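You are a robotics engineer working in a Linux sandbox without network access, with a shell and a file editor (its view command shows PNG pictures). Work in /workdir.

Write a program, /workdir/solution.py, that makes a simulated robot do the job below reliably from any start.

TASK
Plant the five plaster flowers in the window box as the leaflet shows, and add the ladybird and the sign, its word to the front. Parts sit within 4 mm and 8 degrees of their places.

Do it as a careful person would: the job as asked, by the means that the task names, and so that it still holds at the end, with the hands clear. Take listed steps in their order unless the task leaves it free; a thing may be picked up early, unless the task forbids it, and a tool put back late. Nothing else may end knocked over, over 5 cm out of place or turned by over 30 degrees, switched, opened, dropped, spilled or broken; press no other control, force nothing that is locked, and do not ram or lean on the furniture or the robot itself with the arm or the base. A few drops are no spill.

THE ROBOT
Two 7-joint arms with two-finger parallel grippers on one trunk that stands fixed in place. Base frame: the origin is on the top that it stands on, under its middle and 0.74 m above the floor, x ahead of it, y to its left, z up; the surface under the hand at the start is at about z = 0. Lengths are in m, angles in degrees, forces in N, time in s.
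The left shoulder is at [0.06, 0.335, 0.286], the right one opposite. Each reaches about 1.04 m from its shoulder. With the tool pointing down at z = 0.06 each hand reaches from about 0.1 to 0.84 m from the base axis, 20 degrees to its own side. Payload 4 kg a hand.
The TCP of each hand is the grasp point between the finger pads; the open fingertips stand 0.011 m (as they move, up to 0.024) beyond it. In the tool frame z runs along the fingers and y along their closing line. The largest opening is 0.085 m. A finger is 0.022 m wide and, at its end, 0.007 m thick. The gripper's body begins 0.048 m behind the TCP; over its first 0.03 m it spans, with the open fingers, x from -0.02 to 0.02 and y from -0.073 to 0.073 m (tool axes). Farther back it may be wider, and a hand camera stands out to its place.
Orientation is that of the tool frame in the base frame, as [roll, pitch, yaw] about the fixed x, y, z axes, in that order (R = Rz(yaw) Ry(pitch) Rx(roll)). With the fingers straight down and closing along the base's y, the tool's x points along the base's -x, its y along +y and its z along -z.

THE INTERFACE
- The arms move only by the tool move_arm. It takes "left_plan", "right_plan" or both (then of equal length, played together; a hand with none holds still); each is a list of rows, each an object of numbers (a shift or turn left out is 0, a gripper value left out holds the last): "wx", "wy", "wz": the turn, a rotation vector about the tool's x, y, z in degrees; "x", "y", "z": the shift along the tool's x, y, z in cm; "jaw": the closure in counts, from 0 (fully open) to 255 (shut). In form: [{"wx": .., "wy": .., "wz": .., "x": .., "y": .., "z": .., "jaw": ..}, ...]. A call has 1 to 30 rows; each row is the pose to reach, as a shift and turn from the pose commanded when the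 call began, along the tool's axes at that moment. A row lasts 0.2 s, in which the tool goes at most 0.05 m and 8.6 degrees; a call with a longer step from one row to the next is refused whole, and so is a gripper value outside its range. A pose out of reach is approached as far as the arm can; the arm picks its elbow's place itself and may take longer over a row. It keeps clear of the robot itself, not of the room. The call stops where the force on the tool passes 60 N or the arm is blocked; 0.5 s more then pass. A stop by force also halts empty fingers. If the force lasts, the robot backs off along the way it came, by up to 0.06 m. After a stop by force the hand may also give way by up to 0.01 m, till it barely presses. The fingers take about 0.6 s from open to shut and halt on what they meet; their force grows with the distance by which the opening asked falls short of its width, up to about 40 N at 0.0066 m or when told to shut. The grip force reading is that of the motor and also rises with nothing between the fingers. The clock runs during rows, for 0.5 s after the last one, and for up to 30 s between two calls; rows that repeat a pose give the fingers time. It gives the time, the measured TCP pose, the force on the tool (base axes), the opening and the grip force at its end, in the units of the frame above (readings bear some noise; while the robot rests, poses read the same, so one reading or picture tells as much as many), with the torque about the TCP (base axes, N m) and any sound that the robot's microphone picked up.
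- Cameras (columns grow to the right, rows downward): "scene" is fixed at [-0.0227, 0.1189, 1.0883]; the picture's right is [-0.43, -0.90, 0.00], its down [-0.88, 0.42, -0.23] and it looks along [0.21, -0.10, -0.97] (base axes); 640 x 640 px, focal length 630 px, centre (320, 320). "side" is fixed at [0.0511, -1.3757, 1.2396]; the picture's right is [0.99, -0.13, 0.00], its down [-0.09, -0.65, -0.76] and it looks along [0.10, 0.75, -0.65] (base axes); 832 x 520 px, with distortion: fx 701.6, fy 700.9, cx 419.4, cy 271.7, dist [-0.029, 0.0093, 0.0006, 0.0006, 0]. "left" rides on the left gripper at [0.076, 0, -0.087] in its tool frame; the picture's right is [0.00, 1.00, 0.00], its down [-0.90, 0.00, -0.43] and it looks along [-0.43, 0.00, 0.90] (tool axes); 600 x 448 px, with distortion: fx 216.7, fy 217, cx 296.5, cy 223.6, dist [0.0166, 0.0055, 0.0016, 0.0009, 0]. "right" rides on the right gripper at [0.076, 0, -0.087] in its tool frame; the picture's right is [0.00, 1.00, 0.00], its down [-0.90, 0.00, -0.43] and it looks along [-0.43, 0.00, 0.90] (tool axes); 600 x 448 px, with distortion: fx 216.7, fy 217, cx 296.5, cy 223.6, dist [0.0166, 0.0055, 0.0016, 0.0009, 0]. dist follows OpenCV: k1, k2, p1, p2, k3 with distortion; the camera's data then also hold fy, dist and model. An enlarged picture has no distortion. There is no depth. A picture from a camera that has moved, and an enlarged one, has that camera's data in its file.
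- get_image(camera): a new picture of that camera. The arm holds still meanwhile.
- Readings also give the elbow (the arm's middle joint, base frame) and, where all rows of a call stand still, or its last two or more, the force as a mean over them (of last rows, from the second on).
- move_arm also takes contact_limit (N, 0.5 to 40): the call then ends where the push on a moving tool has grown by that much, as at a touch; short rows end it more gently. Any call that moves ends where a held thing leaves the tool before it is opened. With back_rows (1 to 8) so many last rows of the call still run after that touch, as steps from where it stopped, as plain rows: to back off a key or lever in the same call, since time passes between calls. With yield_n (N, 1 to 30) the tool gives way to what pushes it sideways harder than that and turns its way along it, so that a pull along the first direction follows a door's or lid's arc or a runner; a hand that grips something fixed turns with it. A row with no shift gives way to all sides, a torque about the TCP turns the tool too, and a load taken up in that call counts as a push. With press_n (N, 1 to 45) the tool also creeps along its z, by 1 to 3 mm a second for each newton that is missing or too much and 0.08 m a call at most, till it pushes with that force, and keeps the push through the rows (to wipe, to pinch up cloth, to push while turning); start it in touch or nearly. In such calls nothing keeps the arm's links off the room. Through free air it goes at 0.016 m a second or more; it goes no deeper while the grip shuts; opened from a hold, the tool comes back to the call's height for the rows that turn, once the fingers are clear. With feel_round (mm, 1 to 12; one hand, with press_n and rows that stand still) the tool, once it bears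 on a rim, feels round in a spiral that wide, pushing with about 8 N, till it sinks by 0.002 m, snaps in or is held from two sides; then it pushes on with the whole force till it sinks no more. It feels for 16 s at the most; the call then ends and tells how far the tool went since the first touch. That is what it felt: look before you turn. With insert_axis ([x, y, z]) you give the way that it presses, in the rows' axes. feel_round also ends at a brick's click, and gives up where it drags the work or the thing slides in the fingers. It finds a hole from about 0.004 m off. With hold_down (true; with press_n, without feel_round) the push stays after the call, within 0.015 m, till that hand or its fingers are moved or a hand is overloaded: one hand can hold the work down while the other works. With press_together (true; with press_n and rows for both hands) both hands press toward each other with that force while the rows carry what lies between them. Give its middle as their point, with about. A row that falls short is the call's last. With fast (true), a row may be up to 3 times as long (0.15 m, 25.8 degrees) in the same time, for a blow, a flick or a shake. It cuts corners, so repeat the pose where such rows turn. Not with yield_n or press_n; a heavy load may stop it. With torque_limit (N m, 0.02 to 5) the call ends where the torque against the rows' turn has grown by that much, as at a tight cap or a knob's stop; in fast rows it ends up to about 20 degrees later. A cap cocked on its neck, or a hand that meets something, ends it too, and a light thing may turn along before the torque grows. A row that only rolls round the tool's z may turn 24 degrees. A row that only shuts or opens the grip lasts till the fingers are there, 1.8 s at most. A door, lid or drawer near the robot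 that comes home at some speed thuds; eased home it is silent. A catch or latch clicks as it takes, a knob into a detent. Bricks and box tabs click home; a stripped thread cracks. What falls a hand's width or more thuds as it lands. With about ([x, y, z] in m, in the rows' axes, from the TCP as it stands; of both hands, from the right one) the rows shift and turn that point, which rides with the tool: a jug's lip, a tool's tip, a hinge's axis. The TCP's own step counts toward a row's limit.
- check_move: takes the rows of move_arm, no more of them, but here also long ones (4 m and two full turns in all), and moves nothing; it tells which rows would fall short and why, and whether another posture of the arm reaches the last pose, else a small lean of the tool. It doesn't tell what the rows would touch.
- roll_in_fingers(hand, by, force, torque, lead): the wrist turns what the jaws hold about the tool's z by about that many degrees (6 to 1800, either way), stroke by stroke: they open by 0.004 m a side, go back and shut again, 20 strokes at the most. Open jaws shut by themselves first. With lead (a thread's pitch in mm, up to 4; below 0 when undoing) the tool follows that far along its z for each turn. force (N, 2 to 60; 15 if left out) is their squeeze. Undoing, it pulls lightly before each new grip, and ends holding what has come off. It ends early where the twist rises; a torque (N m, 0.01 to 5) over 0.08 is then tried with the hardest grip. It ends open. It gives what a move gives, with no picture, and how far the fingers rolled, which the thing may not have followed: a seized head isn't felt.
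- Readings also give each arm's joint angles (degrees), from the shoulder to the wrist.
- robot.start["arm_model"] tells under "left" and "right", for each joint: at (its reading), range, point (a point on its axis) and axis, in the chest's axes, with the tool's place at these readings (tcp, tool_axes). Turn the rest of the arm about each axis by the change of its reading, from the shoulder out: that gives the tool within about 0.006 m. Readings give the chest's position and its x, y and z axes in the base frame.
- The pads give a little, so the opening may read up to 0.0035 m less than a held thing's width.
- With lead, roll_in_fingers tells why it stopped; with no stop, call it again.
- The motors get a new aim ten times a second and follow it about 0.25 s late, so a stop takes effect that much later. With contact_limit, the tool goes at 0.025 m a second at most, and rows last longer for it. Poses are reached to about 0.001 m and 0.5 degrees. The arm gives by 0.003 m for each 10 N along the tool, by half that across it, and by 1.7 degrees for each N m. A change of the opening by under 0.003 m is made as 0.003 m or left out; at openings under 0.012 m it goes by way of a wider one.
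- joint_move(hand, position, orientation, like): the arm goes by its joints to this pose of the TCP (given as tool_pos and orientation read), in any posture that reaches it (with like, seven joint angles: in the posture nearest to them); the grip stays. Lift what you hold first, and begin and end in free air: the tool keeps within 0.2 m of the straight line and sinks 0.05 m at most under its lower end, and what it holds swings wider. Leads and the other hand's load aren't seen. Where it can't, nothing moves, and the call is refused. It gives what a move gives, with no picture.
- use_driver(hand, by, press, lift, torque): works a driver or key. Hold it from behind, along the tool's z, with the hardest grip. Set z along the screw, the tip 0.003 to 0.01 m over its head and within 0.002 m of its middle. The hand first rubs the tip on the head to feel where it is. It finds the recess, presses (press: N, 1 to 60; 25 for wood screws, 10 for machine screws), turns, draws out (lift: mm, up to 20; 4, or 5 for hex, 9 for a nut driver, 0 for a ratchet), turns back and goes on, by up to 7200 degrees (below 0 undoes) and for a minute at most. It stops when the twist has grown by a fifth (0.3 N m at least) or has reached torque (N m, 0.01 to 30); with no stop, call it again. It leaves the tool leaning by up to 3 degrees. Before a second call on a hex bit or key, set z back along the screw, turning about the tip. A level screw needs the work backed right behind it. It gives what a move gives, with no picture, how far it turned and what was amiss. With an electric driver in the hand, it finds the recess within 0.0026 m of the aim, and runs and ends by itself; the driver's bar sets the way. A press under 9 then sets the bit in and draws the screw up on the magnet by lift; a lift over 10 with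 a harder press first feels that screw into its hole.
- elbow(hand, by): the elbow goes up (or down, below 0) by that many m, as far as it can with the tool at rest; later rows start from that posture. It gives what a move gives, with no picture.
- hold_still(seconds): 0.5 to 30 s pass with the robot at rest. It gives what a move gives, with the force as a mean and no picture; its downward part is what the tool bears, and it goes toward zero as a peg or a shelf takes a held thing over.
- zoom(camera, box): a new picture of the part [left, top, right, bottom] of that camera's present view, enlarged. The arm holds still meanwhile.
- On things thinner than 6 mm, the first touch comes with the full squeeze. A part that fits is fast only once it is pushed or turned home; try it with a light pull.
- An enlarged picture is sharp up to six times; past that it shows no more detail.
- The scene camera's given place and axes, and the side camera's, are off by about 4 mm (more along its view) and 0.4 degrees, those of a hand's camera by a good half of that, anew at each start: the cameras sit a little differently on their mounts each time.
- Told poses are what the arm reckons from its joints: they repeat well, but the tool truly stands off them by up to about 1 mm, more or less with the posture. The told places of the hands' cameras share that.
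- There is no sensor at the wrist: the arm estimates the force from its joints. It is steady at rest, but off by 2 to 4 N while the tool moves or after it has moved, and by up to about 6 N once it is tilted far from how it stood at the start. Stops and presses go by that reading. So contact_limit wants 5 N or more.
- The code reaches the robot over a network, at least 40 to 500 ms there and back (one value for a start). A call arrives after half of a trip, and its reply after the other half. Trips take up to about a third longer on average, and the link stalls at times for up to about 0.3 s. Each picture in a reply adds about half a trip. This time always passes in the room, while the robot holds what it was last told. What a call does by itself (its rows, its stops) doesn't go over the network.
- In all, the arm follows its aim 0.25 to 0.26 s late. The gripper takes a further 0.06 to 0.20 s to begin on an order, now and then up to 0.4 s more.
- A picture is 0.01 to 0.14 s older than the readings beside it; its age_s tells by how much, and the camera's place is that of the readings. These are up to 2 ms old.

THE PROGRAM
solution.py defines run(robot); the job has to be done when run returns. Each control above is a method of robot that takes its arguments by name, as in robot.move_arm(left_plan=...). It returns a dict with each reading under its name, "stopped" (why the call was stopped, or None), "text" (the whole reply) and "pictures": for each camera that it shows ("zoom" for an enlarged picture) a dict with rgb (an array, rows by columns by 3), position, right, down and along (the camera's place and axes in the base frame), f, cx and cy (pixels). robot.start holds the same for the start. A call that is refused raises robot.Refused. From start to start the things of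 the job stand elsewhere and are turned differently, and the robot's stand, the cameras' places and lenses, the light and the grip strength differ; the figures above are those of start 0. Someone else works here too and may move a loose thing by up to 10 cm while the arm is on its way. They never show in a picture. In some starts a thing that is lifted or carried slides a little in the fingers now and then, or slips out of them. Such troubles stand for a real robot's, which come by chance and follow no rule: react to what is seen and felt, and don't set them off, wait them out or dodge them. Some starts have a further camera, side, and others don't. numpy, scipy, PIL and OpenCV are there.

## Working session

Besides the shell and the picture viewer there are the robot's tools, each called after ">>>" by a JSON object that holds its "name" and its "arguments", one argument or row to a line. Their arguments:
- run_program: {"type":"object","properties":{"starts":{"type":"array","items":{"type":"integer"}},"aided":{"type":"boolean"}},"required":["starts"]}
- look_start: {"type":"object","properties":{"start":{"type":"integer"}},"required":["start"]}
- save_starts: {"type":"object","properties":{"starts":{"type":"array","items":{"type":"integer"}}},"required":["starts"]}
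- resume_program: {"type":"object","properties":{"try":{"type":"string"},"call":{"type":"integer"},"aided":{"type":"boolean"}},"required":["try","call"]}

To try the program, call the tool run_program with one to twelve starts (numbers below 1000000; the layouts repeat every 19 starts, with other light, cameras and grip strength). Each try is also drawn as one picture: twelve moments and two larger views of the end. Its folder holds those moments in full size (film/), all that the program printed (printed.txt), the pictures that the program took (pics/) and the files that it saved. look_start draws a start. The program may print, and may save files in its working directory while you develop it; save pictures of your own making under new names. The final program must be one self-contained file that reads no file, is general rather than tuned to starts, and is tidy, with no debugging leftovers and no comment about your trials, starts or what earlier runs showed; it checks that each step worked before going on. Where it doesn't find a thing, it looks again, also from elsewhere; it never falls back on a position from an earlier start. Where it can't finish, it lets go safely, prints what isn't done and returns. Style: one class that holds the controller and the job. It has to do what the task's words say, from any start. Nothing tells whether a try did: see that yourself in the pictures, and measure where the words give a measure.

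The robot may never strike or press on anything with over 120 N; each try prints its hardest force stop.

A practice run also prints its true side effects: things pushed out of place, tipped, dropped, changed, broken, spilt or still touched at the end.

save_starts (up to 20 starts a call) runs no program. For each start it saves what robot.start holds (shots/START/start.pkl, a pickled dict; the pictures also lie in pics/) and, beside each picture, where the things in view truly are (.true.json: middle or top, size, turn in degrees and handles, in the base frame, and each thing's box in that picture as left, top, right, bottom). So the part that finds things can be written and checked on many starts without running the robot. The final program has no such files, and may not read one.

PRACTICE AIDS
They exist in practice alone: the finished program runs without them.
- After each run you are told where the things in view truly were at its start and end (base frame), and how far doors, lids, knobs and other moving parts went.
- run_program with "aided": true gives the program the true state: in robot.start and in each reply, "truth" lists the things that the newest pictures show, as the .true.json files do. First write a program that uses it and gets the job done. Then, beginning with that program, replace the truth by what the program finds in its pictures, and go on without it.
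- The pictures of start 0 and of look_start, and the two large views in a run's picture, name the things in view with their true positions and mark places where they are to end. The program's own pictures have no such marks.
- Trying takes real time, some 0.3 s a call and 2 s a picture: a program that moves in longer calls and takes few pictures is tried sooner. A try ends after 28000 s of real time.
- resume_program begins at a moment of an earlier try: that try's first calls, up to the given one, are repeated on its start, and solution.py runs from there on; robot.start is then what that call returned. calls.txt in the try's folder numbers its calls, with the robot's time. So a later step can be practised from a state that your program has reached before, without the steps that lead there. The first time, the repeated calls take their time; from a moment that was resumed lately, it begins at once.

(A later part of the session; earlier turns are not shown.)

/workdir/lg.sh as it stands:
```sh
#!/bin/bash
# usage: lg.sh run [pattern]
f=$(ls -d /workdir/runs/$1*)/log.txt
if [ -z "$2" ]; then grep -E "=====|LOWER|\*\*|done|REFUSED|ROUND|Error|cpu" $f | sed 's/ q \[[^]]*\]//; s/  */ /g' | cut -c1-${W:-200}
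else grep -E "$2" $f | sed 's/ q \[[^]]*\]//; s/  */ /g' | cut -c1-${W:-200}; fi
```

>>> {"name": "run_program", "arguments": {
  "starts": [19,21,43,26,47,31,33,56]
}}

```text
start 19: the program ran to its end; ended at 1021 s after 497 calls; force stops 0; side effects: none; picture: runs/034_start19/film.png
truly, at the start (base frame, m): plaster planter middle [0.319, -0.056, 0.023], turned -85.0 degrees; short stem middle [0.373, 0.19, 0.052], turned -87.0 degrees; leaf pair middle [0.351, 0.306, 0.007], turned -163.0 degrees; yellow daisy head middle [0.477, -0.196, 0.011], turned -93.0 degrees; medium stem middle [0.469, 0.16, 0.065], turned -87.0 degrees; leaf pair middle [0.204, 0.143, 0.007], turned 6.0 degrees; purple bud head middle [0.543, -0.322, 0.012], turned 13.0 degrees; long stem middle [0.466, 0.229, 0.078], turned -87.0 degrees; leaf pair middle [0.088, 0.124, 0.007], turned -165.0 degrees; red rose head middle [0.143, -0.409, 0.012], turned -28.0 degrees; medium stem middle [0.416, 0.227, 0.065], turned -87.0 degrees; leaf pair middle [0.433, -0.261, 0.007], turned 177.0 degrees; blue star flower head middle [0.137, -0.161, 0.011], turned 169.0 degrees; short stem middle [0.419, 0.157, 0.052], turned -87.0 degrees; leaf pair middle [0.263, -0.3, 0.007], turned -90.0 degrees; pink daisy head middle [0.442, -0.317, 0.011], turned 15.0 degrees
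truly, at the end (base frame, m): plaster planter middle [0.319, -0.056, 0.023], turned -85.0 degrees; short stem middle [0.38, 0.094, 0.008], turned -118.0 degrees; leaf pair middle [0.351, 0.306, 0.007], turned -163.0 degrees; yellow daisy head middle [0.33, 0.065, 0.104], turned 155.0 degrees; medium stem middle [0.535, 0.164, 0.025], turned 151.0 degrees; leaf pair middle [0.336, 0.006, 0.075], turned -49.0 degrees; purple bud head middle [0.334, 0.008, 0.131], turned -85.0 degrees; long stem middle [0.341, -0.054, 0.086], turned -159.0 degrees; leaf pair middle [0.33, 0.066, 0.075], turned 130.0 degrees; red rose head middle [0.343, -0.052, 0.157], turned -80.0 degrees; leaf pair middle [0.433, -0.261, 0.007], turned 177.0 degrees; blue star flower head middle [0.137, -0.161, 0.011], turned 169.0 degrees; short stem middle [0.33, 0.065, 0.06], turned -144.0 degrees; leaf pair middle [0.34, -0.054, 0.075], turned -49.0 degrees; pink daisy head middle [0.442, -0.317, 0.011], turned 15.0 degrees; little sign middle [0.278, -0.001, 0.051], turned -85.0 degrees
109 220s medium stem: it has left the fingers
132 257s medium stem: it is out of reach
145 268s medium stem: it is out of reach
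160 294s short stem: it has left the fingers
183 330s short stem: it is out of reach
197 340s short stem: it is out of reach
272 485s yellow daisy: it has left the fingers
284 512s yellow daisy: the left arm has no free way
284 512s yellow daisy: the left arm has no free way
284 512s yellow daisy: the left arm has no free way
284 512s yellow daisy: the left arm has no free way
284 512s yellow daisy: the left arm has no free way
284 512s yellow daisy: the left arm has no free way
284 512s yellow daisy: the left arm has no free way
284 512s yellow daisy: the left arm has no free way
284 512s yellow daisy: the left arm has no free way
284 512s purple bud: the left arm has no free way
284 512s purple bud: the left arm has no free way
284 512s purple bud: the left arm has no free way
284 512s purple bud: the left arm has no free way
284 512s purple bud: the left arm has no free way
304 590s purple bud: the fingers did not get hold of it
308 597s purple bud: it is not where it was
350 683s medium stem: it is out of reach
405 782s medium stem: it is out of reach
405 782s short stem: it is out of reach
410 793s short stem: it is out of reach
432 840s yellow daisy: the left arm has no free way
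432 840s yellow daisy: the left arm has no free way
432 840s yellow daisy: the left arm has no free way
432 840s yellow daisy: the left arm has no free way
432 840s yellow daisy: the left arm has no free way
497 1021s Not in place: medium stem, short stem, leaf pair, leaf pair, pink daisy, blue star

start 21: the program ran to its end; ended at 950 s after 491 calls; force stops 0; side effects: none; picture: runs/034_start21/film.png
truly, at the start (base frame, m): plaster planter middle [0.345, 0.093, 0.023], turned -89.0 degrees; short stem middle [0.321, 0.364, 0.052], turned -91.0 degrees; leaf pair middle [0.458, 0.187, 0.007], turned -132.0 degrees; yellow daisy head middle [0.366, -0.14, 0.011], turned -135.0 degrees; medium stem middle [0.416, 0.327, 0.065], turned -91.0 degrees; leaf pair middle [0.199, 0.172, 0.007], turned -88.0 degrees; purple bud head middle [0.574, -0.25, 0.012], turned -142.0 degrees; long stem middle [0.417, 0.397, 0.078], turned -91.0 degrees; leaf pair middle [0.075, 0.208, 0.007], turned -60.0 degrees; red rose head middle [0.094, -0.036, 0.012], turned 79.0 degrees; medium stem middle [0.367, 0.398, 0.065], turned -91.0 degrees; leaf pair middle [0.463, -0.087, 0.007], turned -99.0 degrees; blue star flower head middle [0.459, -0.193, 0.011], turned -142.0 degrees; short stem middle [0.366, 0.328, 0.052], turned -91.0 degrees; leaf pair middle [0.217, -0.036, 0.007], turned -63.0 degrees; pink daisy head middle [0.248, 0.157, 0.011], turned -81.0 degrees
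truly, at the end (base frame, m): plaster planter middle [0.345, 0.093, 0.023], turned -89.0 degrees; short stem middle [0.365, 0.213, 0.06], turned -140.0 degrees; leaf pair middle [0.366, 0.153, 0.075], turned 125.0 degrees; yellow daisy head middle [0.365, 0.213, 0.104], turned -29.0 degrees; medium stem middle [0.366, 0.153, 0.073], turned -150.0 degrees; leaf pair middle [0.365, 0.213, 0.075], turned -55.0 degrees; purple bud head middle [0.365, 0.155, 0.131], turned -90.0 degrees; long stem middle [0.367, 0.093, 0.086], turned -103.0 degrees; leaf pair middle [0.367, 0.094, 0.075], turned -53.0 degrees; red rose head middle [0.368, 0.095, 0.157], turned -90.0 degrees; medium stem middle [0.368, 0.033, 0.073], turned -105.0 degrees; leaf pair middle [0.368, 0.033, 0.075], turned -54.0 degrees; blue star flower head middle [0.37, 0.034, 0.13], turned -90.0 degrees; short stem middle [0.406, 0.283, 0.008], turned -88.0 degrees; leaf pair middle [0.269, 0.004, 0.007], turned -60.0 degrees; pink daisy head middle [0.248, 0.157, 0.011], turned -81.0 degrees
154 305s short stem: it has left the fingers
174 332s short stem: it has left the fingers
206 380s short stem: it lies otherwise than was thought
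226 416s short stem: it is out of reach
229 416s short stem: it is out of reach
246 452s leaf pair: it has left the fingers
333 642s leaf pair: it has to come in otherwise than was thought
373 722s leaf pair: it has to come in otherwise than was thought
485 935s short stem: it lies otherwise than was thought
485 935s short stem: it is out of reach
489 935s short stem: it is out of reach
491 950s Not in place: short stem, leaf pair, pink daisy

start 43: the program ran to its end; ended at 1219 s after 544 calls; force stops 0; side effects: none; picture: runs/034_start43/film.png
truly, at the start (base frame, m): plaster planter middle [0.242, 0.005, 0.023], turned -88.0 degrees; short stem middle [0.234, 0.281, 0.052], turned -79.0 degrees; leaf pair middle [-0.026, 0.167, 0.007], turned -93.0 degrees; yellow daisy head middle [0.141, -0.204, 0.011], turned 104.0 degrees; medium stem middle [0.334, 0.265, 0.065], turned -79.0 degrees; leaf pair middle [0.383, 0.121, 0.007], turned 8.0 degrees; purple bud head middle [0.371, -0.007, 0.012], turned -142.0 degrees; long stem middle [0.32, 0.334, 0.078], turned -79.0 degrees; leaf pair middle [0.044, -0.219, 0.007], turned -172.0 degrees; red rose head middle [0.32, -0.413, 0.012], turned 133.0 degrees; medium stem middle [0.271, 0.324, 0.065], turned -79.0 degrees; leaf pair middle [0.376, -0.287, 0.007], turned -42.0 degrees; blue star flower head middle [0.04, -0.126, 0.011], turned -133.0 degrees; short stem middle [0.285, 0.256, 0.052], turned -79.0 degrees; leaf pair middle [0.383, -0.133, 0.007], turned 139.0 degrees; pink daisy head middle [0.256, -0.331, 0.011], turned -168.0 degrees
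truly, at the end (base frame, m): plaster planter middle [0.242, 0.005, 0.023], turned -88.0 degrees; short stem middle [0.269, -0.114, 0.06], turned 5.0 degrees; leaf pair middle [-0.055, 0.065, 0.011], turned 83.0 degrees; yellow daisy head middle [0.259, 0.125, 0.104], turned 152.0 degrees; medium stem middle [0.261, 0.066, 0.073], turned -83.0 degrees; leaf pair middle [0.261, 0.066, 0.075], turned -53.0 degrees; purple bud head middle [0.26, 0.068, 0.131], turned -88.0 degrees; long stem middle [0.264, 0.006, 0.086], turned -86.0 degrees; leaf pair middle [0.259, 0.126, 0.075], turned 126.0 degrees; red rose head middle [0.265, 0.008, 0.157], turned -87.0 degrees; medium stem middle [0.266, -0.054, 0.073], turned -118.0 degrees; leaf pair middle [0.264, 0.006, 0.075], turned -53.0 degrees; blue star flower head middle [0.267, -0.052, 0.13], turned -15.0 degrees; short stem middle [0.259, 0.126, 0.06], turned 3.0 degrees; leaf pair middle [0.266, -0.054, 0.075], turned -52.0 degrees; pink daisy head middle [0.256, -0.331, 0.011], turned -168.0 degrees
49 107s ladybird: it has left the fingers
105 258s ladybird: it lies otherwise than was thought
209 488s medium stem: it has left the fingers
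373 828s leaf pair: it has left the fingers
418 939s leaf pair: it is out of reach
422 939s leaf pair: it is out of reach
458 1013s purple bud: it has left the fingers
469 1055s purple bud: the fingers did not get hold of it
478 1085s purple bud: the fingers did not get hold of it
539 1210s leaf pair: it is out of reach
541 1210s leaf pair: it is out of reach
542 1219s Not in place: leaf pair, pink daisy

start 26: the program ran to its end; ended at 1800 s after 701 calls; force stops 0; side effects: none; picture: runs/034_start26/film.png
truly, at the start (base frame, m): plaster planter middle [0.312, 0.049, 0.023], turned 87.0 degrees; short stem middle [0.312, 0.307, 0.052], turned -90.0 degrees; leaf pair middle [0.202, 0.043, 0.007], turned 151.0 degrees; yellow daisy head middle [0.07, -0.206, 0.011], turned -61.0 degrees; medium stem middle [0.407, 0.273, 0.065], turned -90.0 degrees; leaf pair middle [0.122, 0.212, 0.007], turned 15.0 degrees; purple bud head middle [0.484, -0.126, 0.012], turned 57.0 degrees; long stem middle [0.407, 0.343, 0.078], turned -90.0 degrees; leaf pair middle [0.4, -0.235, 0.007], turned 145.0 degrees; red rose head middle [0.204, -0.269, 0.012], turned -99.0 degrees; medium stem middle [0.357, 0.342, 0.065], turned -90.0 degrees; leaf pair middle [0.47, -0.001, 0.007], turned 9.0 degrees; blue star flower head middle [0.477, -0.282, 0.011], turned 135.0 degrees; short stem middle [0.357, 0.272, 0.052], turned -90.0 degrees; leaf pair middle [0.474, -0.225, 0.007], turned 174.0 degrees; pink daisy head middle [0.326, -0.194, 0.011], turned -48.0 degrees
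truly, at the end (base frame, m): plaster planter middle [0.312, 0.049, 0.023], turned 87.0 degrees; short stem middle [0.296, 0.17, 0.06], turned 13.0 degrees; leaf pair middle [0.293, 0.11, 0.075], turned -57.0 degrees; yellow daisy head middle [0.285, -0.07, 0.104], turned 27.0 degrees; medium stem middle [0.287, -0.01, 0.073], turned 177.0 degrees; leaf pair middle [0.296, 0.169, 0.075], turned -57.0 degrees; purple bud head middle [0.484, -0.126, 0.012], turned 57.0 degrees; long stem middle [0.29, 0.05, 0.086], turned -16.0 degrees; leaf pair middle [0.29, 0.05, 0.075], turned 123.0 degrees; red rose head middle [0.203, -0.269, 0.012], turned -101.0 degrees; medium stem middle [0.293, 0.11, 0.073], turned -107.0 degrees; leaf pair middle [0.287, -0.01, 0.075], turned 122.0 degrees; blue star flower head middle [0.477, -0.282, 0.011], turned 135.0 degrees; short stem middle [0.285, -0.07, 0.06], turned -106.0 degrees; leaf pair middle [0.285, -0.07, 0.075], turned -57.0 degrees; pink daisy head middle [0.337, 0.08, 0.051], turned -35.0 degrees
47 103s ladybird: it has left the fingers
202 615s ladybird: it is nowhere to be seen
339 1080s ladybird: it is nowhere to be seen
378 1166s long stem: it has left the fingers
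570 1546s leaf pair: the fingers did not get hold of it
575 1562s leaf pair: it is not where it was
613 1633s leaf pair: it has left the fingers
695 1789s pink daisy: it has left the fingers
701 1800s harness: call cap

start 47: the program ran to its end; ended at 1791 s after 803 calls; force stops 0; side effects: none; picture: runs/034_start47/film.png
truly, at the start (base frame, m): plaster planter middle [0.299, 0.092, 0.023], turned -88.0 degrees; short stem middle [0.306, 0.352, 0.052], turned -77.0 degrees; leaf pair middle [0.168, 0.298, 0.007], turned -103.0 degrees; yellow daisy head middle [0.256, -0.107, 0.011], turned -67.0 degrees; medium stem middle [0.407, 0.339, 0.065], turned -77.0 degrees; leaf pair middle [0.421, 0.144, 0.007], turned -172.0 degrees; purple bud head middle [0.392, -0.275, 0.012], turned -126.0 degrees; long stem middle [0.391, 0.407, 0.078], turned -77.0 degrees; leaf pair middle [0.302, -0.178, 0.007], turned 39.0 degrees; red rose head middle [0.133, 0.007, 0.012], turned -65.0 degrees; medium stem middle [0.342, 0.396, 0.065], turned -77.0 degrees; leaf pair middle [0.147, 0.126, 0.007], turned -121.0 degrees; blue star flower head middle [0.375, -0.192, 0.011], turned 172.0 degrees; short stem middle [0.358, 0.328, 0.052], turned -77.0 degrees; leaf pair middle [0.112, -0.131, 0.007], turned 104.0 degrees; pink daisy head middle [0.417, -0.019, 0.011], turned 118.0 degrees
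truly, at the end (base frame, m): plaster planter middle [0.299, 0.092, 0.023], turned -88.0 degrees; short stem middle [0.429, -0.108, 0.008], turned -81.0 degrees; leaf pair middle [0.168, 0.298, 0.007], turned -103.0 degrees; yellow daisy head middle [0.317, 0.212, 0.104], turned -29.0 degrees; medium stem middle [0.319, 0.152, 0.073], turned -120.0 degrees; leaf pair middle [0.318, 0.213, 0.075], turned -54.0 degrees; purple bud head middle [0.318, 0.154, 0.131], turned -89.0 degrees; long stem middle [0.321, 0.092, 0.086], turned -179.0 degrees; leaf pair middle [0.32, 0.093, 0.075], turned 126.0 degrees; red rose head middle [0.323, 0.093, 0.157], turned -88.0 degrees; medium stem middle [0.322, 0.033, 0.073], turned -90.0 degrees; leaf pair middle [0.322, 0.033, 0.075], turned 126.0 degrees; blue star flower head middle [0.324, 0.033, 0.13], turned -88.0 degrees; short stem middle [0.318, 0.213, 0.06], turned 35.0 degrees; leaf pair middle [0.318, 0.152, 0.075], turned 126.0 degrees; pink daisy head middle [0.417, -0.019, 0.011], turned 118.0 degrees
153 351s short stem: it has left the fingers
189 436s short stem: the fingers did not get hold of it
193 449s short stem: it is not where it was
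212 496s short stem: it did not go in
218 508s short stem: it did not go in
225 521s short stem: it did not go in
232 534s short stem: it did not go in
240 549s short stem: it did not go in
267 602s short stem: the fingers did not get hold of it
274 614s short stem: the fingers did not get hold of it
281 625s short stem: the fingers did not get hold of it
288 637s short stem: the fingers did not get hold of it
326 736s short stem: it did not go in
333 749s short stem: it did not go in
340 762s short stem: it did not go in
347 774s short stem: it did not go in
353 786s short stem: it did not go in
379 841s leaf pair: it has left the fingers
418 924s leaf pair: it has left the fingers
554 1232s blue star: it has left the fingers
674 1504s short stem: it has left the fingers
694 1546s short stem: it did not go in
701 1559s short stem: it did not go in
708 1572s short stem: it did not go in
715 1585s short stem: it did not go in
722 1598s short stem: it did not go in
729 1611s short stem: it did not go in
735 1622s short stem: it did not go in
741 1634s short stem: it did not go in
747 1646s short stem: it did not go in
803 1790s Not in place: short stem, leaf pair, pink daisy

start 31: the program ran to its end; ended at 1476 s after 707 calls; force stops 0; side effects: none; picture: runs/034_start31/film.png
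truly, at the start (base frame, m): plaster planter middle [0.331, 0.018, 0.023], turned -90.0 degrees; short stem middle [0.313, 0.296, 0.052], turned -87.0 degrees; leaf pair middle [0.098, -0.049, 0.007], turned 64.0 degrees; yellow daisy head middle [0.137, -0.237, 0.011], turned -179.0 degrees; medium stem middle [0.41, 0.266, 0.065], turned -87.0 degrees; leaf pair middle [0.209, -0.162, 0.007], turned -155.0 degrees; purple bud head middle [0.353, -0.212, 0.012], turned 171.0 degrees; long stem middle [0.405, 0.336, 0.078], turned -87.0 degrees; leaf pair middle [0.146, 0.024, 0.007], turned -90.0 degrees; red rose head middle [0.606, -0.192, 0.012], turned 70.0 degrees; medium stem middle [0.355, 0.333, 0.065], turned -87.0 degrees; leaf pair middle [0.164, 0.157, 0.007], turned 11.0 degrees; blue star flower head middle [0.219, -0.321, 0.011], turned 24.0 degrees; short stem middle [0.36, 0.263, 0.052], turned -87.0 degrees; leaf pair middle [0.478, -0.317, 0.007], turned 115.0 degrees; pink daisy head middle [0.556, -0.324, 0.011], turned 172.0 degrees
truly, at the end (base frame, m): plaster planter middle [0.331, 0.018, 0.023], turned -90.0 degrees; short stem middle [0.352, 0.138, 0.06], turned -132.0 degrees; leaf pair middle [0.098, -0.049, 0.007], turned 64.0 degrees; yellow daisy head middle [0.352, 0.138, 0.104], turned -150.0 degrees; medium stem middle [0.352, 0.078, 0.073], turned -77.0 degrees; leaf pair middle [0.353, -0.043, 0.075], turned -54.0 degrees; purple bud head middle [0.352, 0.079, 0.131], turned -90.0 degrees; long stem middle [0.353, 0.018, 0.086], turned -88.0 degrees; leaf pair middle [0.352, 0.137, 0.075], turned 126.0 degrees; red rose head middle [0.355, 0.019, 0.157], turned -89.0 degrees; medium stem middle [0.353, -0.042, 0.073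], turned -118.0 degrees; leaf pair middle [0.352, 0.018, 0.075], turned -54.0 degrees; blue star flower head middle [0.355, -0.042, 0.13], turned -92.0 degrees; short stem middle [0.336, 0.218, 0.008], turned 89.0 degrees; leaf pair middle [0.352, 0.078, 0.075], turned 126.0 degrees; pink daisy head middle [0.556, -0.324, 0.011], turned 172.0 degrees
45 107s ladybird: the fingers did not get hold of it
49 124s ladybird: it is not where it was
67 162s ladybird: it has left the fingers
109 273s ladybird: it lies otherwise than was thought
139 349s ladybird: it lies otherwise than was thought
218 516s long stem: it did not go in
282 627s short stem: it has left the fingers
296 651s short stem: it lies otherwise than was thought
331 719s short stem: the fingers did not get hold of it
340 742s short stem: the fingers did not get hold of it
347 752s short stem: the fingers did not get hold of it
356 775s short stem: the fingers did not get hold of it
365 790s short stem: the fingers did not get hold of it
374 812s short stem: the fingers did not get hold of it
383 827s short stem: the fingers did not get hold of it
392 850s short stem: the fingers did not get hold of it
399 860s short stem: the fingers did not get hold of it
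408 883s short stem: the fingers did not get hold of it
485 1038s leaf pair: it has left the fingers
563 1178s blue star: it has left the fingers
583 1224s blue star: it did not go in
590 1234s blue star: it did not go in
630 1311s short stem: the fingers did not get hold of it
639 1334s short stem: the fingers did not get hold of it
646 1344s short stem: the fingers did not get hold of it
655 1367s short stem: the fingers did not get hold of it
662 1377s short stem: the fingers did not get hold of it
671 1400s short stem: the fingers did not get hold of it
678 1410s short stem: the fingers did not get hold of it
687 1433s short stem: the fingers did not get hold of it
694 1443s short stem: the fingers did not get hold of it
703 1466s short stem: the fingers did not get hold of it
706 1475s Not in place: short stem, leaf pair, pink daisy

start 33: the program ran to its end; ended at 1447 s after 745 calls; force stops 0; side effects: none; picture: runs/034_start33/film.png
truly, at the start (base frame, m): plaster planter middle [0.294, 0.152, 0.023], turned -87.0 degrees; short stem middle [0.289, 0.505, 0.052], turned -116.0 degrees; leaf pair middle [0.051, 0.459, 0.007], turned 165.0 degrees; yellow daisy head middle [0.066, 0.136, 0.011], turned -48.0 degrees; medium stem middle [0.359, 0.431, 0.065], turned -116.0 degrees; leaf pair middle [0.076, -0.068, 0.007], turned 132.0 degrees; purple bud head middle [0.422, 0.081, 0.012], turned -83.0 degrees; long stem middle [0.39, 0.494, 0.078], turned -116.0 degrees; leaf pair middle [0.174, 0.299, 0.007], turned -63.0 degrees; red rose head middle [0.429, 0.014, 0.012], turned 44.0 degrees; medium stem middle [0.345, 0.516, 0.065], turned -116.0 degrees; leaf pair middle [0.404, 0.228, 0.007], turned -65.0 degrees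; blue star flower head middle [0.123, 0.015, 0.011], turned -146.0 degrees; short stem middle [0.314, 0.453, 0.052], turned -116.0 degrees; leaf pair middle [0.421, -0.077, 0.007], turned 150.0 degrees; pink daisy head middle [0.042, 0.226, 0.011], turned 140.0 degrees
truly, at the end (base frame, m): plaster planter middle [0.294, 0.152, 0.023], turned -87.0 degrees; short stem middle [0.341, 0.641, 0.008], turned -16.0 degrees; leaf pair middle [0.051, 0.459, 0.007], turned 165.0 degrees; yellow daisy head middle [0.309, 0.273, 0.104], turned -147.0 degrees; medium stem middle [0.322, 0.033, 0.073], turned 77.0 degrees; leaf pair middle [0.315, 0.153, 0.075], turned 128.0 degrees; purple bud head middle [0.367, 0.298, 0.012], turned -144.0 degrees; long stem middle [0.316, 0.153, 0.086], turned 168.0 degrees; leaf pair middle [0.323, 0.033, 0.075], turned -53.0 degrees; red rose head middle [0.429, 0.014, 0.012], turned 44.0 degrees; medium stem middle [0.312, 0.213, 0.073], turned 168.0 degrees; leaf pair middle [0.309, 0.273, 0.075], turned -52.0 degrees; blue star flower head middle [0.123, 0.015, 0.011], turned -146.0 degrees; short stem middle [0.309, 0.273, 0.06], turned -72.0 degrees; leaf pair middle [0.312, 0.213, 0.075], turned 128.0 degrees; pink daisy head middle [0.401, -0.119, 0.011], turned 60.0 degrees
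113 249s medium stem: it has left the fingers
299 617s medium stem: it is nowhere to be seen
373 779s medium stem: it is nowhere to be seen
387 804s short stem: it has left the fingers
531 1067s short stem: the left hand did not get there (None)
619 1239s leaf pair: it has to come in otherwise than was thought
624 1246s leaf pair: it did not go in
626 1247s leaf pair: it has to come in otherwise than was thought
674 1344s pink daisy: it did not go in
679 1350s pink daisy: it did not go in
684 1357s pink daisy: it did not go in
689 1364s pink daisy: it did not go in
694 1371s pink daisy: it did not go in
699 1377s pink daisy: it did not go in
704 1384s pink daisy: it did not go in
709 1391s pink daisy: it did not go in
714 1398s pink daisy: it did not go in
719 1404s pink daisy: it did not go in
743 1446s purple bud: it has left the fingers
745 1446s harness: call cap

start 56: the program ran to its end; ended at 1152 s after 546 calls; force stops 0; side effects: none; picture: runs/034_start56/film.png
truly, at the start (base frame, m): plaster planter middle [0.35, 0.048, 0.023], turned -92.0 degrees; short stem middle [0.318, 0.331, 0.052], turned -66.0 degrees; leaf pair middle [0.121, 0.184, 0.007], turned 170.0 degrees; yellow daisy head middle [0.218, -0.13, 0.011], turned 158.0 degrees; medium stem middle [0.419, 0.337, 0.065], turned -66.0 degrees; leaf pair middle [0.16, -0.069, 0.007], turned -171.0 degrees; purple bud head middle [0.464, -0.134, 0.012], turned 54.0 degrees; long stem middle [0.391, 0.401, 0.078], turned -66.0 degrees; leaf pair middle [0.374, -0.153, 0.007], turned 108.0 degrees; red rose head middle [0.437, -0.296, 0.012], turned -122.0 degrees; medium stem middle [0.345, 0.381, 0.065], turned -66.0 degrees; leaf pair middle [0.374, -0.321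, 0.007], turned 86.0 degrees; blue star flower head middle [0.121, -0.23, 0.011], turned 27.0 degrees; short stem middle [0.373, 0.317, 0.052], turned -66.0 degrees; leaf pair middle [0.238, -0.023, 0.007], turned -119.0 degrees; pink daisy head middle [0.227, 0.113, 0.011], turned 63.0 degrees
truly, at the end (base frame, m): plaster planter middle [0.35, 0.048, 0.023], turned -92.0 degrees; short stem middle [0.367, -0.072, 0.06], turned -119.0 degrees; leaf pair middle [0.37, -0.012, 0.075], turned 122.0 degrees; yellow daisy head middle [0.378, 0.167, 0.104], turned -153.0 degrees; medium stem middle [0.37, -0.012, 0.073], turned -106.0 degrees; leaf pair middle [0.376, 0.107, 0.075], turned 122.0 degrees; purple bud head middle [0.374, 0.109, 0.131], turned -93.0 degrees; long stem middle [0.372, 0.048, 0.086], turned -74.0 degrees; leaf pair middle [0.372, 0.048, 0.075], turned 124.0 degrees; red rose head middle [0.374, 0.048, 0.157], turned -93.0 degrees; medium stem middle [0.375, 0.108, 0.073], turned -141.0 degrees; leaf pair middle [0.378, 0.167, 0.075], turned 122.0 degrees; blue star flower head middle [0.368, -0.011, 0.13], turned 51.0 degrees; short stem middle [0.378, 0.167, 0.06], turned 80.0 degrees; leaf pair middle [0.367, -0.072, 0.075], turned 122.0 degrees; pink daisy head middle [0.367, -0.072, 0.104], turned -33.0 degrees
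57 143s sign: it lies otherwise than was thought
79 183s long stem: it lies otherwise than was thought
95 215s long stem: it did not go in
102 227s long stem: it did not go in
109 239s long stem: it did not go in
122 262s medium stem: it lies otherwise than was thought
125 266s medium stem: it lies otherwise than was thought
165 345s short stem: it lies otherwise than was thought
180 369s short stem: it has left the fingers
226 466s short stem: it lies otherwise than was thought
241 491s short stem: it has left the fingers
299 600s leaf pair: it has left the fingers
376 774s leaf pair: it has to come in otherwise than was thought
462 960s blue star: it has left the fingers
545 1152s The window box is planted.
```

```bash
cd /workdir; awk '$1>=268 && $1<=290' runs/034_start19/log.txt | grep -vE "loose-" | sed 's/  */ /g' | cut -c1-200 | uniq | head -60
```

```text
 268 480.5 jaw r [380.1 14.7 215.7] [-179.9, 0.3, 106.9] q [48 27 2 89 -1 64 60] F [0.1, 2.1, -0.8] w 45.6 0.0 heard: thud
 269 481.5 jaw r [380.1 14.7 215.7] [-179.9, 0.3, 106.9] q [48 27 2 89 -1 64 60] F [0.0, 2.1, -0.7] w 33.5 0.0
 270 482.6 jaw r [380.1 14.7 215.7] [-179.9, 0.3, 106.9] q [48 27 2 89 -1 64 60] F [0.1, 2.1, -0.7] w 28.5 0.1
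 271 483.6 jaw r [380.1 14.7 215.6] [-179.9, 0.3, 106.9] q [48 27 2 89 -1 64 60] F [0.0, 2.1, -0.6] w 23.8 0.0
 272 484.9 jaw r [380.1 14.7 215.6] [-179.9, 0.3, 106.9] q [48 27 2 89 -1 64 60] F [0.1, 2.1, -0.7] w 52.3 0.1
 272 484.9 ** yellow daisy: it has left the fingers
 274 484.9 measure yellow daisy False [330.1 65.3 93.2 y95.4 lean0.2] (0.0 0.0 0.0 | 0.0 -0.0 0.0) [0.0, 0.0, 0.0, 0.0]
 275 484.9 loose? yellow daisy [501.7 96.7 21.7 y-161.1 lean0.0] tilt 180 cover 0.89 share 0.98 cpu 1.9
 275 484.9 scan right ['yellow daisy[501.7 96.7 21.7 y-161.1 lean0.0]'] missing ['short stem']
 275 484.9 plan 48.56 ('left', '[500.9 99.1 26.1 y-71.1 lean15.0]', 'w 42 tight 7.98')
 276 494.4 jm r [ 255.6 -529.7 360.1] [-179.9, 0.1, 0.1] q [-42 -4 3 101 0 84 46] F [0.6, 1.1, -0.6] w 52.3 0.1
 277 498.8 jm l [495.6 113.5 219.9] [179.8, -14.8, -71.2] q [ 17 23 -3 97 -14 52 60] F [-0.1, -1.2, 1.3] w 35.1 0.1
 278 501.0 mv l [495.6 113.9 94.2] [179.8, -14.8, -71.1] q [ 16 34 -4 106 -18 32 66] F [-0.5, -0.1, 0.2] w 35.1 0.0
 279 501.0 loose? yellow daisy [500.1 97.4 21.7 y-161.0 lean0.0] tilt 180 cover 0.92 share 1.00 cpu 2.1
 279 501.0 measure yellow daisy True [500.1 97.4 21.7 y-161.0 lean0.0] (1.3 1.1 0.0 | -0.0 -0.0 -0.1) []
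 280 504.6 jaw l [495.6 113.9 94.5] [179.8, -14.8, -71.1] q [ 16 34 -4 106 -18 32 66] F [-0.5, -0.1, 0.2] w 56.2 0.1
 281 508.5 feel l [499.2 99.7 26.2] [179.8, -14.8, -71.1] q [ 16 43 -7 107 -18 22 67] F [0.9, -1.2, 1.4] w 56.2 0.1
 282 509.6 jaw l [499.4 99.7 26.4] [179.8, -14.8, -71.1] q [ 16 43 -7 107 -18 22 67] F [1.0, -1.0, 1.4] w 42.1 21.8
 283 510.6 mv l [499. 99.8 36.1] [179.8, -14.8, -71.1] q [ 16 42 -6 107 -18 24 67] F [1.3, -0.8, 0.4] w 42.1 22.7
 284 511.9 mv l [494.6 114.6 94.7] [180.0, -15.0, -71.1] q [ 16 34 -4 107 -18 31 67] F [0.0, -1.3, 0.9] w 42.1 22.1
 284 511.9 plan inf None
 284 511.9 plan 3.76 ('left', '[106.2 160.0 28.5 y180.0 lean55.0]', 'w 42 tight 2.64')
 284 511.9 ** yellow daisy: the left arm has no free way
 284 511.9 plan inf None
 284 511.9 plan 3.96 ('left', '[106.2 120.0 28.5 y180.0 lean55.0]', 'w 42 tight 2.64')
 284 511.9 ** yellow daisy: the left arm has no free way
 284 511.9 plan inf None
 284 511.9 plan 5.76 ('left', '[106.2 160.0 28.5 y180.0 lean55.0]', 'w 42 tight 2.64')
 284 511.9 ** yellow daisy: the left arm has no free way
 284 511.9 plan inf None
 284 511.9 plan 5.85 ('left', '[146.2 120.0 28.5 y180.0 lean55.0]', 'w 42 tight 2.64')
 284 511.9 ** yellow daisy: the left arm has no free way
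 284 511.9 plan inf None
 284 511.9 plan 5.96 ('left', '[106.2 120.0 28.5 y180.0 lean55.0]', 'w 42 tight 2.64')
 284 511.9 ** yellow daisy: the left arm has no free way
 284 511.9 plan inf None
 284 511.9 plan 7.76 ('left', '[106.2 160.0 28.5 y180.0 lean55.0]', 'w 42 tight 2.64')
 284 511.9 ** yellow daisy: the left arm has no free way
 284 511.9 plan inf None
 284 511.9 plan 7.85 ('left', '[146.2 120.0 28.5 y180.0 lean55.0]', 'w 42 tight 2.64')
 284 511.9 ** yellow daisy: the left arm has no free way
 284 511.9 plan inf None
 284 511.9 plan 7.96 ('left', '[106.2 120.0 28.5 y180.0 lean55.0]', 'w 42 tight 2.64')
 284 511.9 ** yellow daisy: the left arm has no free way
 284 511.9 plan inf None
 284 511.9 plan 9.76 ('left', '[106.2 160.0 28.5 y180.0 lean55.0]', 'w 42 tight 2.64')
 284 511.9 ** yellow daisy: the left arm has no free way
 284 511.9 ===== purple bud x -60 cpu 106
 284 511.9 plan 9.85 ('left', '[146.2 120.0 28.5 y180.0 lean55.0]', 'w 42 tight 2.64')
 284 511.9 ** purple bud: the left arm has no free way
 284 511.9 plan 9.96 ('left', '[106.2 120.0 28.5 y180.0 lean55.0]', 'w 42 tight 2.64')
 284 511.9 ** purple bud: the left arm has no free way
 284 511.9 plan 11.76 ('left', '[106.2 160.0 28.5 y180.0 lean55.0]', 'w 42 tight 2.64')
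 284 511.9 ** purple bud: the left arm has no free way
 284 511.9 plan 11.85 ('left', '[146.2 120.0 28.5 y180.0 lean55.0]', 'w 42 tight 2.64')
 284 511.9 ** purple bud: the left arm has no free way
 284 511.9 plan 11.96 ('left', '[106.2 120.0 28.5 y180.0 lean55.0]', 'w 42 tight 2.64')
 284 511.9 ** purple bud: the left arm has no free way
 284 511.9 plan 12.70 ('left', '[200.0 226.2 28.5 y-90.0 lean55.0]', 'w 42 tight 2.64')
 285 543.8 mv l [494.1 114.3 220.6] [-179.9, -15.0, -71.1] q [ 17 22 -2 98 -14 52 60] F [0.1, 0.3, 1.1] w 42.1 22.4
```

```bash
cd /workdir && W=150 ./lg.sh 034_start26 "DROP|\*\*|=====|loose\?|done" | head -50; ls runs/034_start26/pics | sed -n 1,400p | grep -c png;  ls runs/034_start26/pics | grep scene | head
```

```text
 33 69.0 ===== ladybird x 88 cpu 11
 42 98.0 DROP ladybird [214.9 -137.3 185.6 y95.6 lean0.1]
 47 103.4 ** ladybird: it has left the fingers
 50 103.4 loose? ladybird [46.7 5.9 28.1 y-156.2 lean31.6] tilt 148 cover 0.41 share 1.00 cpu 3.7
 54 103.4 loose? ladybird [826.6 121.8 -7.2 y86.1 lean30.3] tilt 30 cover 0.68 share 0.57 cpu 4.1
 64 103.4 loose? ladybird [227.1 -299.4 19.3 y164.3 lean0.0] tilt 180 cover 0.73 share 0.49 cpu 4.2
 70 183.3 loose? ladybird [827.3 121.8 -7.9 y85.1 lean29.9] tilt 30 cover 0.68 share 0.58 cpu 4.4
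 76 183.3 loose? ladybird [227.2 -299.4 19.3 y165.9 lean0.0] tilt 180 cover 0.73 share 0.49 cpu 3.8
 102 299.1 loose? ladybird [250.5 -409.7 19.3 y-138.6 lean0.0] tilt 180 cover 0.34 share 0.78 cpu 3.8
 106 309.8 loose? ladybird [315.9 -615.1 15.5 y-169.2 lean90.0] tilt 90 cover 0.53 share 0.44 cpu 4.1
 111 327.9 loose? ladybird [318.6 -615.6 15.5 y-153.1 lean90.0] tilt 90 cover 0.55 share 0.59 cpu 3.8
 117 352.0 loose? ladybird [223.1 -297.7 19.3 y-115.1 lean0.0] tilt 180 cover 0.64 share 0.35 cpu 3.8
 125 381.3 loose? ladybird [227.2 -286.3 3.9 y-12.6 lean35.7] tilt 36 cover 0.63 share 0.47 cpu 3.6
 192 595.6 loose? ladybird [316.0 -615.5 15.1 y11.2 lean90.0] tilt 90 cover 0.60 share 0.43 cpu 3.7
 193 595.6 loose? ladybird [227.3 -302.7 27.3 y-173.2 lean22.1] tilt 158 cover 0.66 share 0.57 cpu 3.4
 200 614.7 loose? ladybird [322.3 -609.9 15.5 y-103.7 lean90.0] tilt 90 cover 0.58 share 0.50 cpu 3.9
 201 614.7 loose? ladybird [226.1 -298.5 21.4 y175.2 lean17.8] tilt 162 cover 0.65 share 0.59 cpu 4.2
 202 614.7 ** ladybird: it is nowhere to be seen
 208 634.8 loose? ladybird [827.7 122.3 -8.5 y88.3 lean29.7] tilt 30 cover 0.66 share 0.58 cpu 4.0
 214 634.8 loose? ladybird [227.4 -299.4 19.3 y170.3 lean0.0] tilt 180 cover 0.73 share 0.48 cpu 4.2
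 241 754.5 loose? ladybird [248.9 -408.3 19.3 y94.3 lean0.0] tilt 180 cover 0.33 share 0.82 cpu 3.6
 242 754.5 loose? ladybird [413.2 -406.2 20.6 y-99.1 lean9.9] tilt 170 cover 0.04 share 0.87 cpu 3.7
 245 764.9 loose? ladybird [316.3 -614.6 15.5 y-167.8 lean90.0] tilt 90 cover 0.53 share 0.49 cpu 3.4
 249 777.7 loose? ladybird [318.1 -615.3 15.5 y-153.4 lean90.0] tilt 90 cover 0.55 share 0.59 cpu 3.7
 254 798.2 loose? ladybird [233.3 -286.0 52.0 y-52.5 lean19.4] tilt 19 cover 0.69 share 0.42 cpu 3.9
 265 842.3 loose? ladybird [227.4 -286.2 3.9 y-15.9 lean31.3] tilt 31 cover 0.60 share 0.36 cpu 3.4
 268 842.3 loose? ladybird [199.0 -277.2 16.8 y164.9 lean90.0] tilt 90 cover 0.71 share 0.29 cpu 3.3
 297 957.3 loose? ladybird [215.2 379.7 19.3 y9.3 lean0.0] tilt 180 cover 0.47 share 1.00 cpu 3.9
 299 957.3 loose? ladybird [223.4 377.5 19.3 y90.6 lean0.0] tilt 180 cover 0.53 share 1.00 cpu 7.4
 329 1060.3 loose? ladybird [315.8 -616.0 15.1 y10.7 lean90.0] tilt 90 cover 0.60 share 0.43 cpu 4.0
 330 1060.3 loose? ladybird [227.2 -302.7 26.8 y-173.7 lean22.9] tilt 157 cover 0.66 share 0.56 cpu 3.9
 337 1079.9 loose? ladybird [322.2 -610.4 15.5 y-107.0 lean90.0] tilt 90 cover 0.59 share 0.48 cpu 4.1
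 338 1079.9 loose? ladybird [226.0 -298.6 21.4 y176.0 lean18.1] tilt 162 cover 0.66 share 0.60 cpu 3.9
 339 1079.9 ** ladybird: it is nowhere to be seen
 339 1079.9 ===== sign x -60 cpu 700
 361 1136.2 done sign (0.3 -0.7 0.1 | -0.0 0.0 -0.1)
 361 1136.2 ===== long stem x 0 cpu 702
 373 1160.5 DROP long stem [311.4 113.3 188.3 y-46.7 lean11.9]
 378 1165.6 ** long stem: it has left the fingers
 382 1165.6 loose? long stem [453.3 132.8 9.7 y8.8 lean88.0] tilt 92 cover 0.87 share 0.86 cpu 0.4
 385 1173.2 loose? long stem [452.8 132.4 9.7 y8.8 lean88.0] tilt 92 cover 0.79 share 0.98 cpu 0.4
 400 1205.1 loose? long stem [50.0 -120.2 9.7 y105.2 lean88.0] tilt 92 cover 0.85 share 0.99 cpu 0.5
 404 1222.3 loose? long stem [50.1 -120.8 9.7 y105.2 lean88.0] tilt 92 cover 0.78 share 1.00 cpu 0.6
 420 1257.3 done long stem (2.0 -1.2 -0.1 | 0.2 -0.3 1.0)
 420 1257.3 ===== medium stem x -60 cpu 709
 440 1292.8 done medium stem (0.1 0.2 0.0 | -0.1 0.1 -0.4)
 440 1292.8 ===== medium stem x 60 cpu 711
 460 1326.2 done medium stem (0.1 -0.0 -0.2 | -0.1 0.1 -1.5)
 460 1326.2 ===== short stem x -120 cpu 712
 479 1358.2 done short stem (-0.2 -0.2 0.1 | -0.1 0.2 -2.2)
200
000_scene.json
000_scene.png
030_scene.json
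030_scene.png
032_scene.json
032_scene.png
067_scene.json
067_scene.png
089_scene.json
089_scene.png
```

```bash
cd /workdir && ls runs/034_start26/ov | sed -n 1,30p | tr '\n' ' '; python - <<'EOF'
import cv2,glob,numpy as np
fs=[glob.glob(f'runs/034_start26/ov/{n:04d}_loose*')[0] for n in (64,76,117,125,193,254)]
ims=[cv2.resize(cv2.imread(f),(420,420)) for f in fs]
cv2.imwrite('v/a.png',np.vstack([np.hstack(ims[:3]),np.hstack(ims[3:])]))
EOF
```

```text
0033_scan.jpg 0036_measure.jpg 0050_loose1.jpg 0051_scan.jpg 0053_measure.jpg 0054_loose2.jpg 0061_scan.jpg 0063_measure.jpg 0064_loose3.jpg 0066_scan.jpg 0069_measure.jpg 0070_loose4.jpg 0073_scan.jpg 0075_measure.jpg 0076_loose5.jpg 0080_scan.jpg 0083_measure.jpg 0087_scan.jpg 0090_measure.jpg 0093_scan.jpg 0096_measure.jpg 0099_scan.jpg 0102_loose6.jpg 0103_scan.jpg 0106_loose7.jpg 0108_scan.jpg 0111_loose8.jpg 0113_scan.jpg 0116_measure.jpg 0117_loose9.jpg 
```

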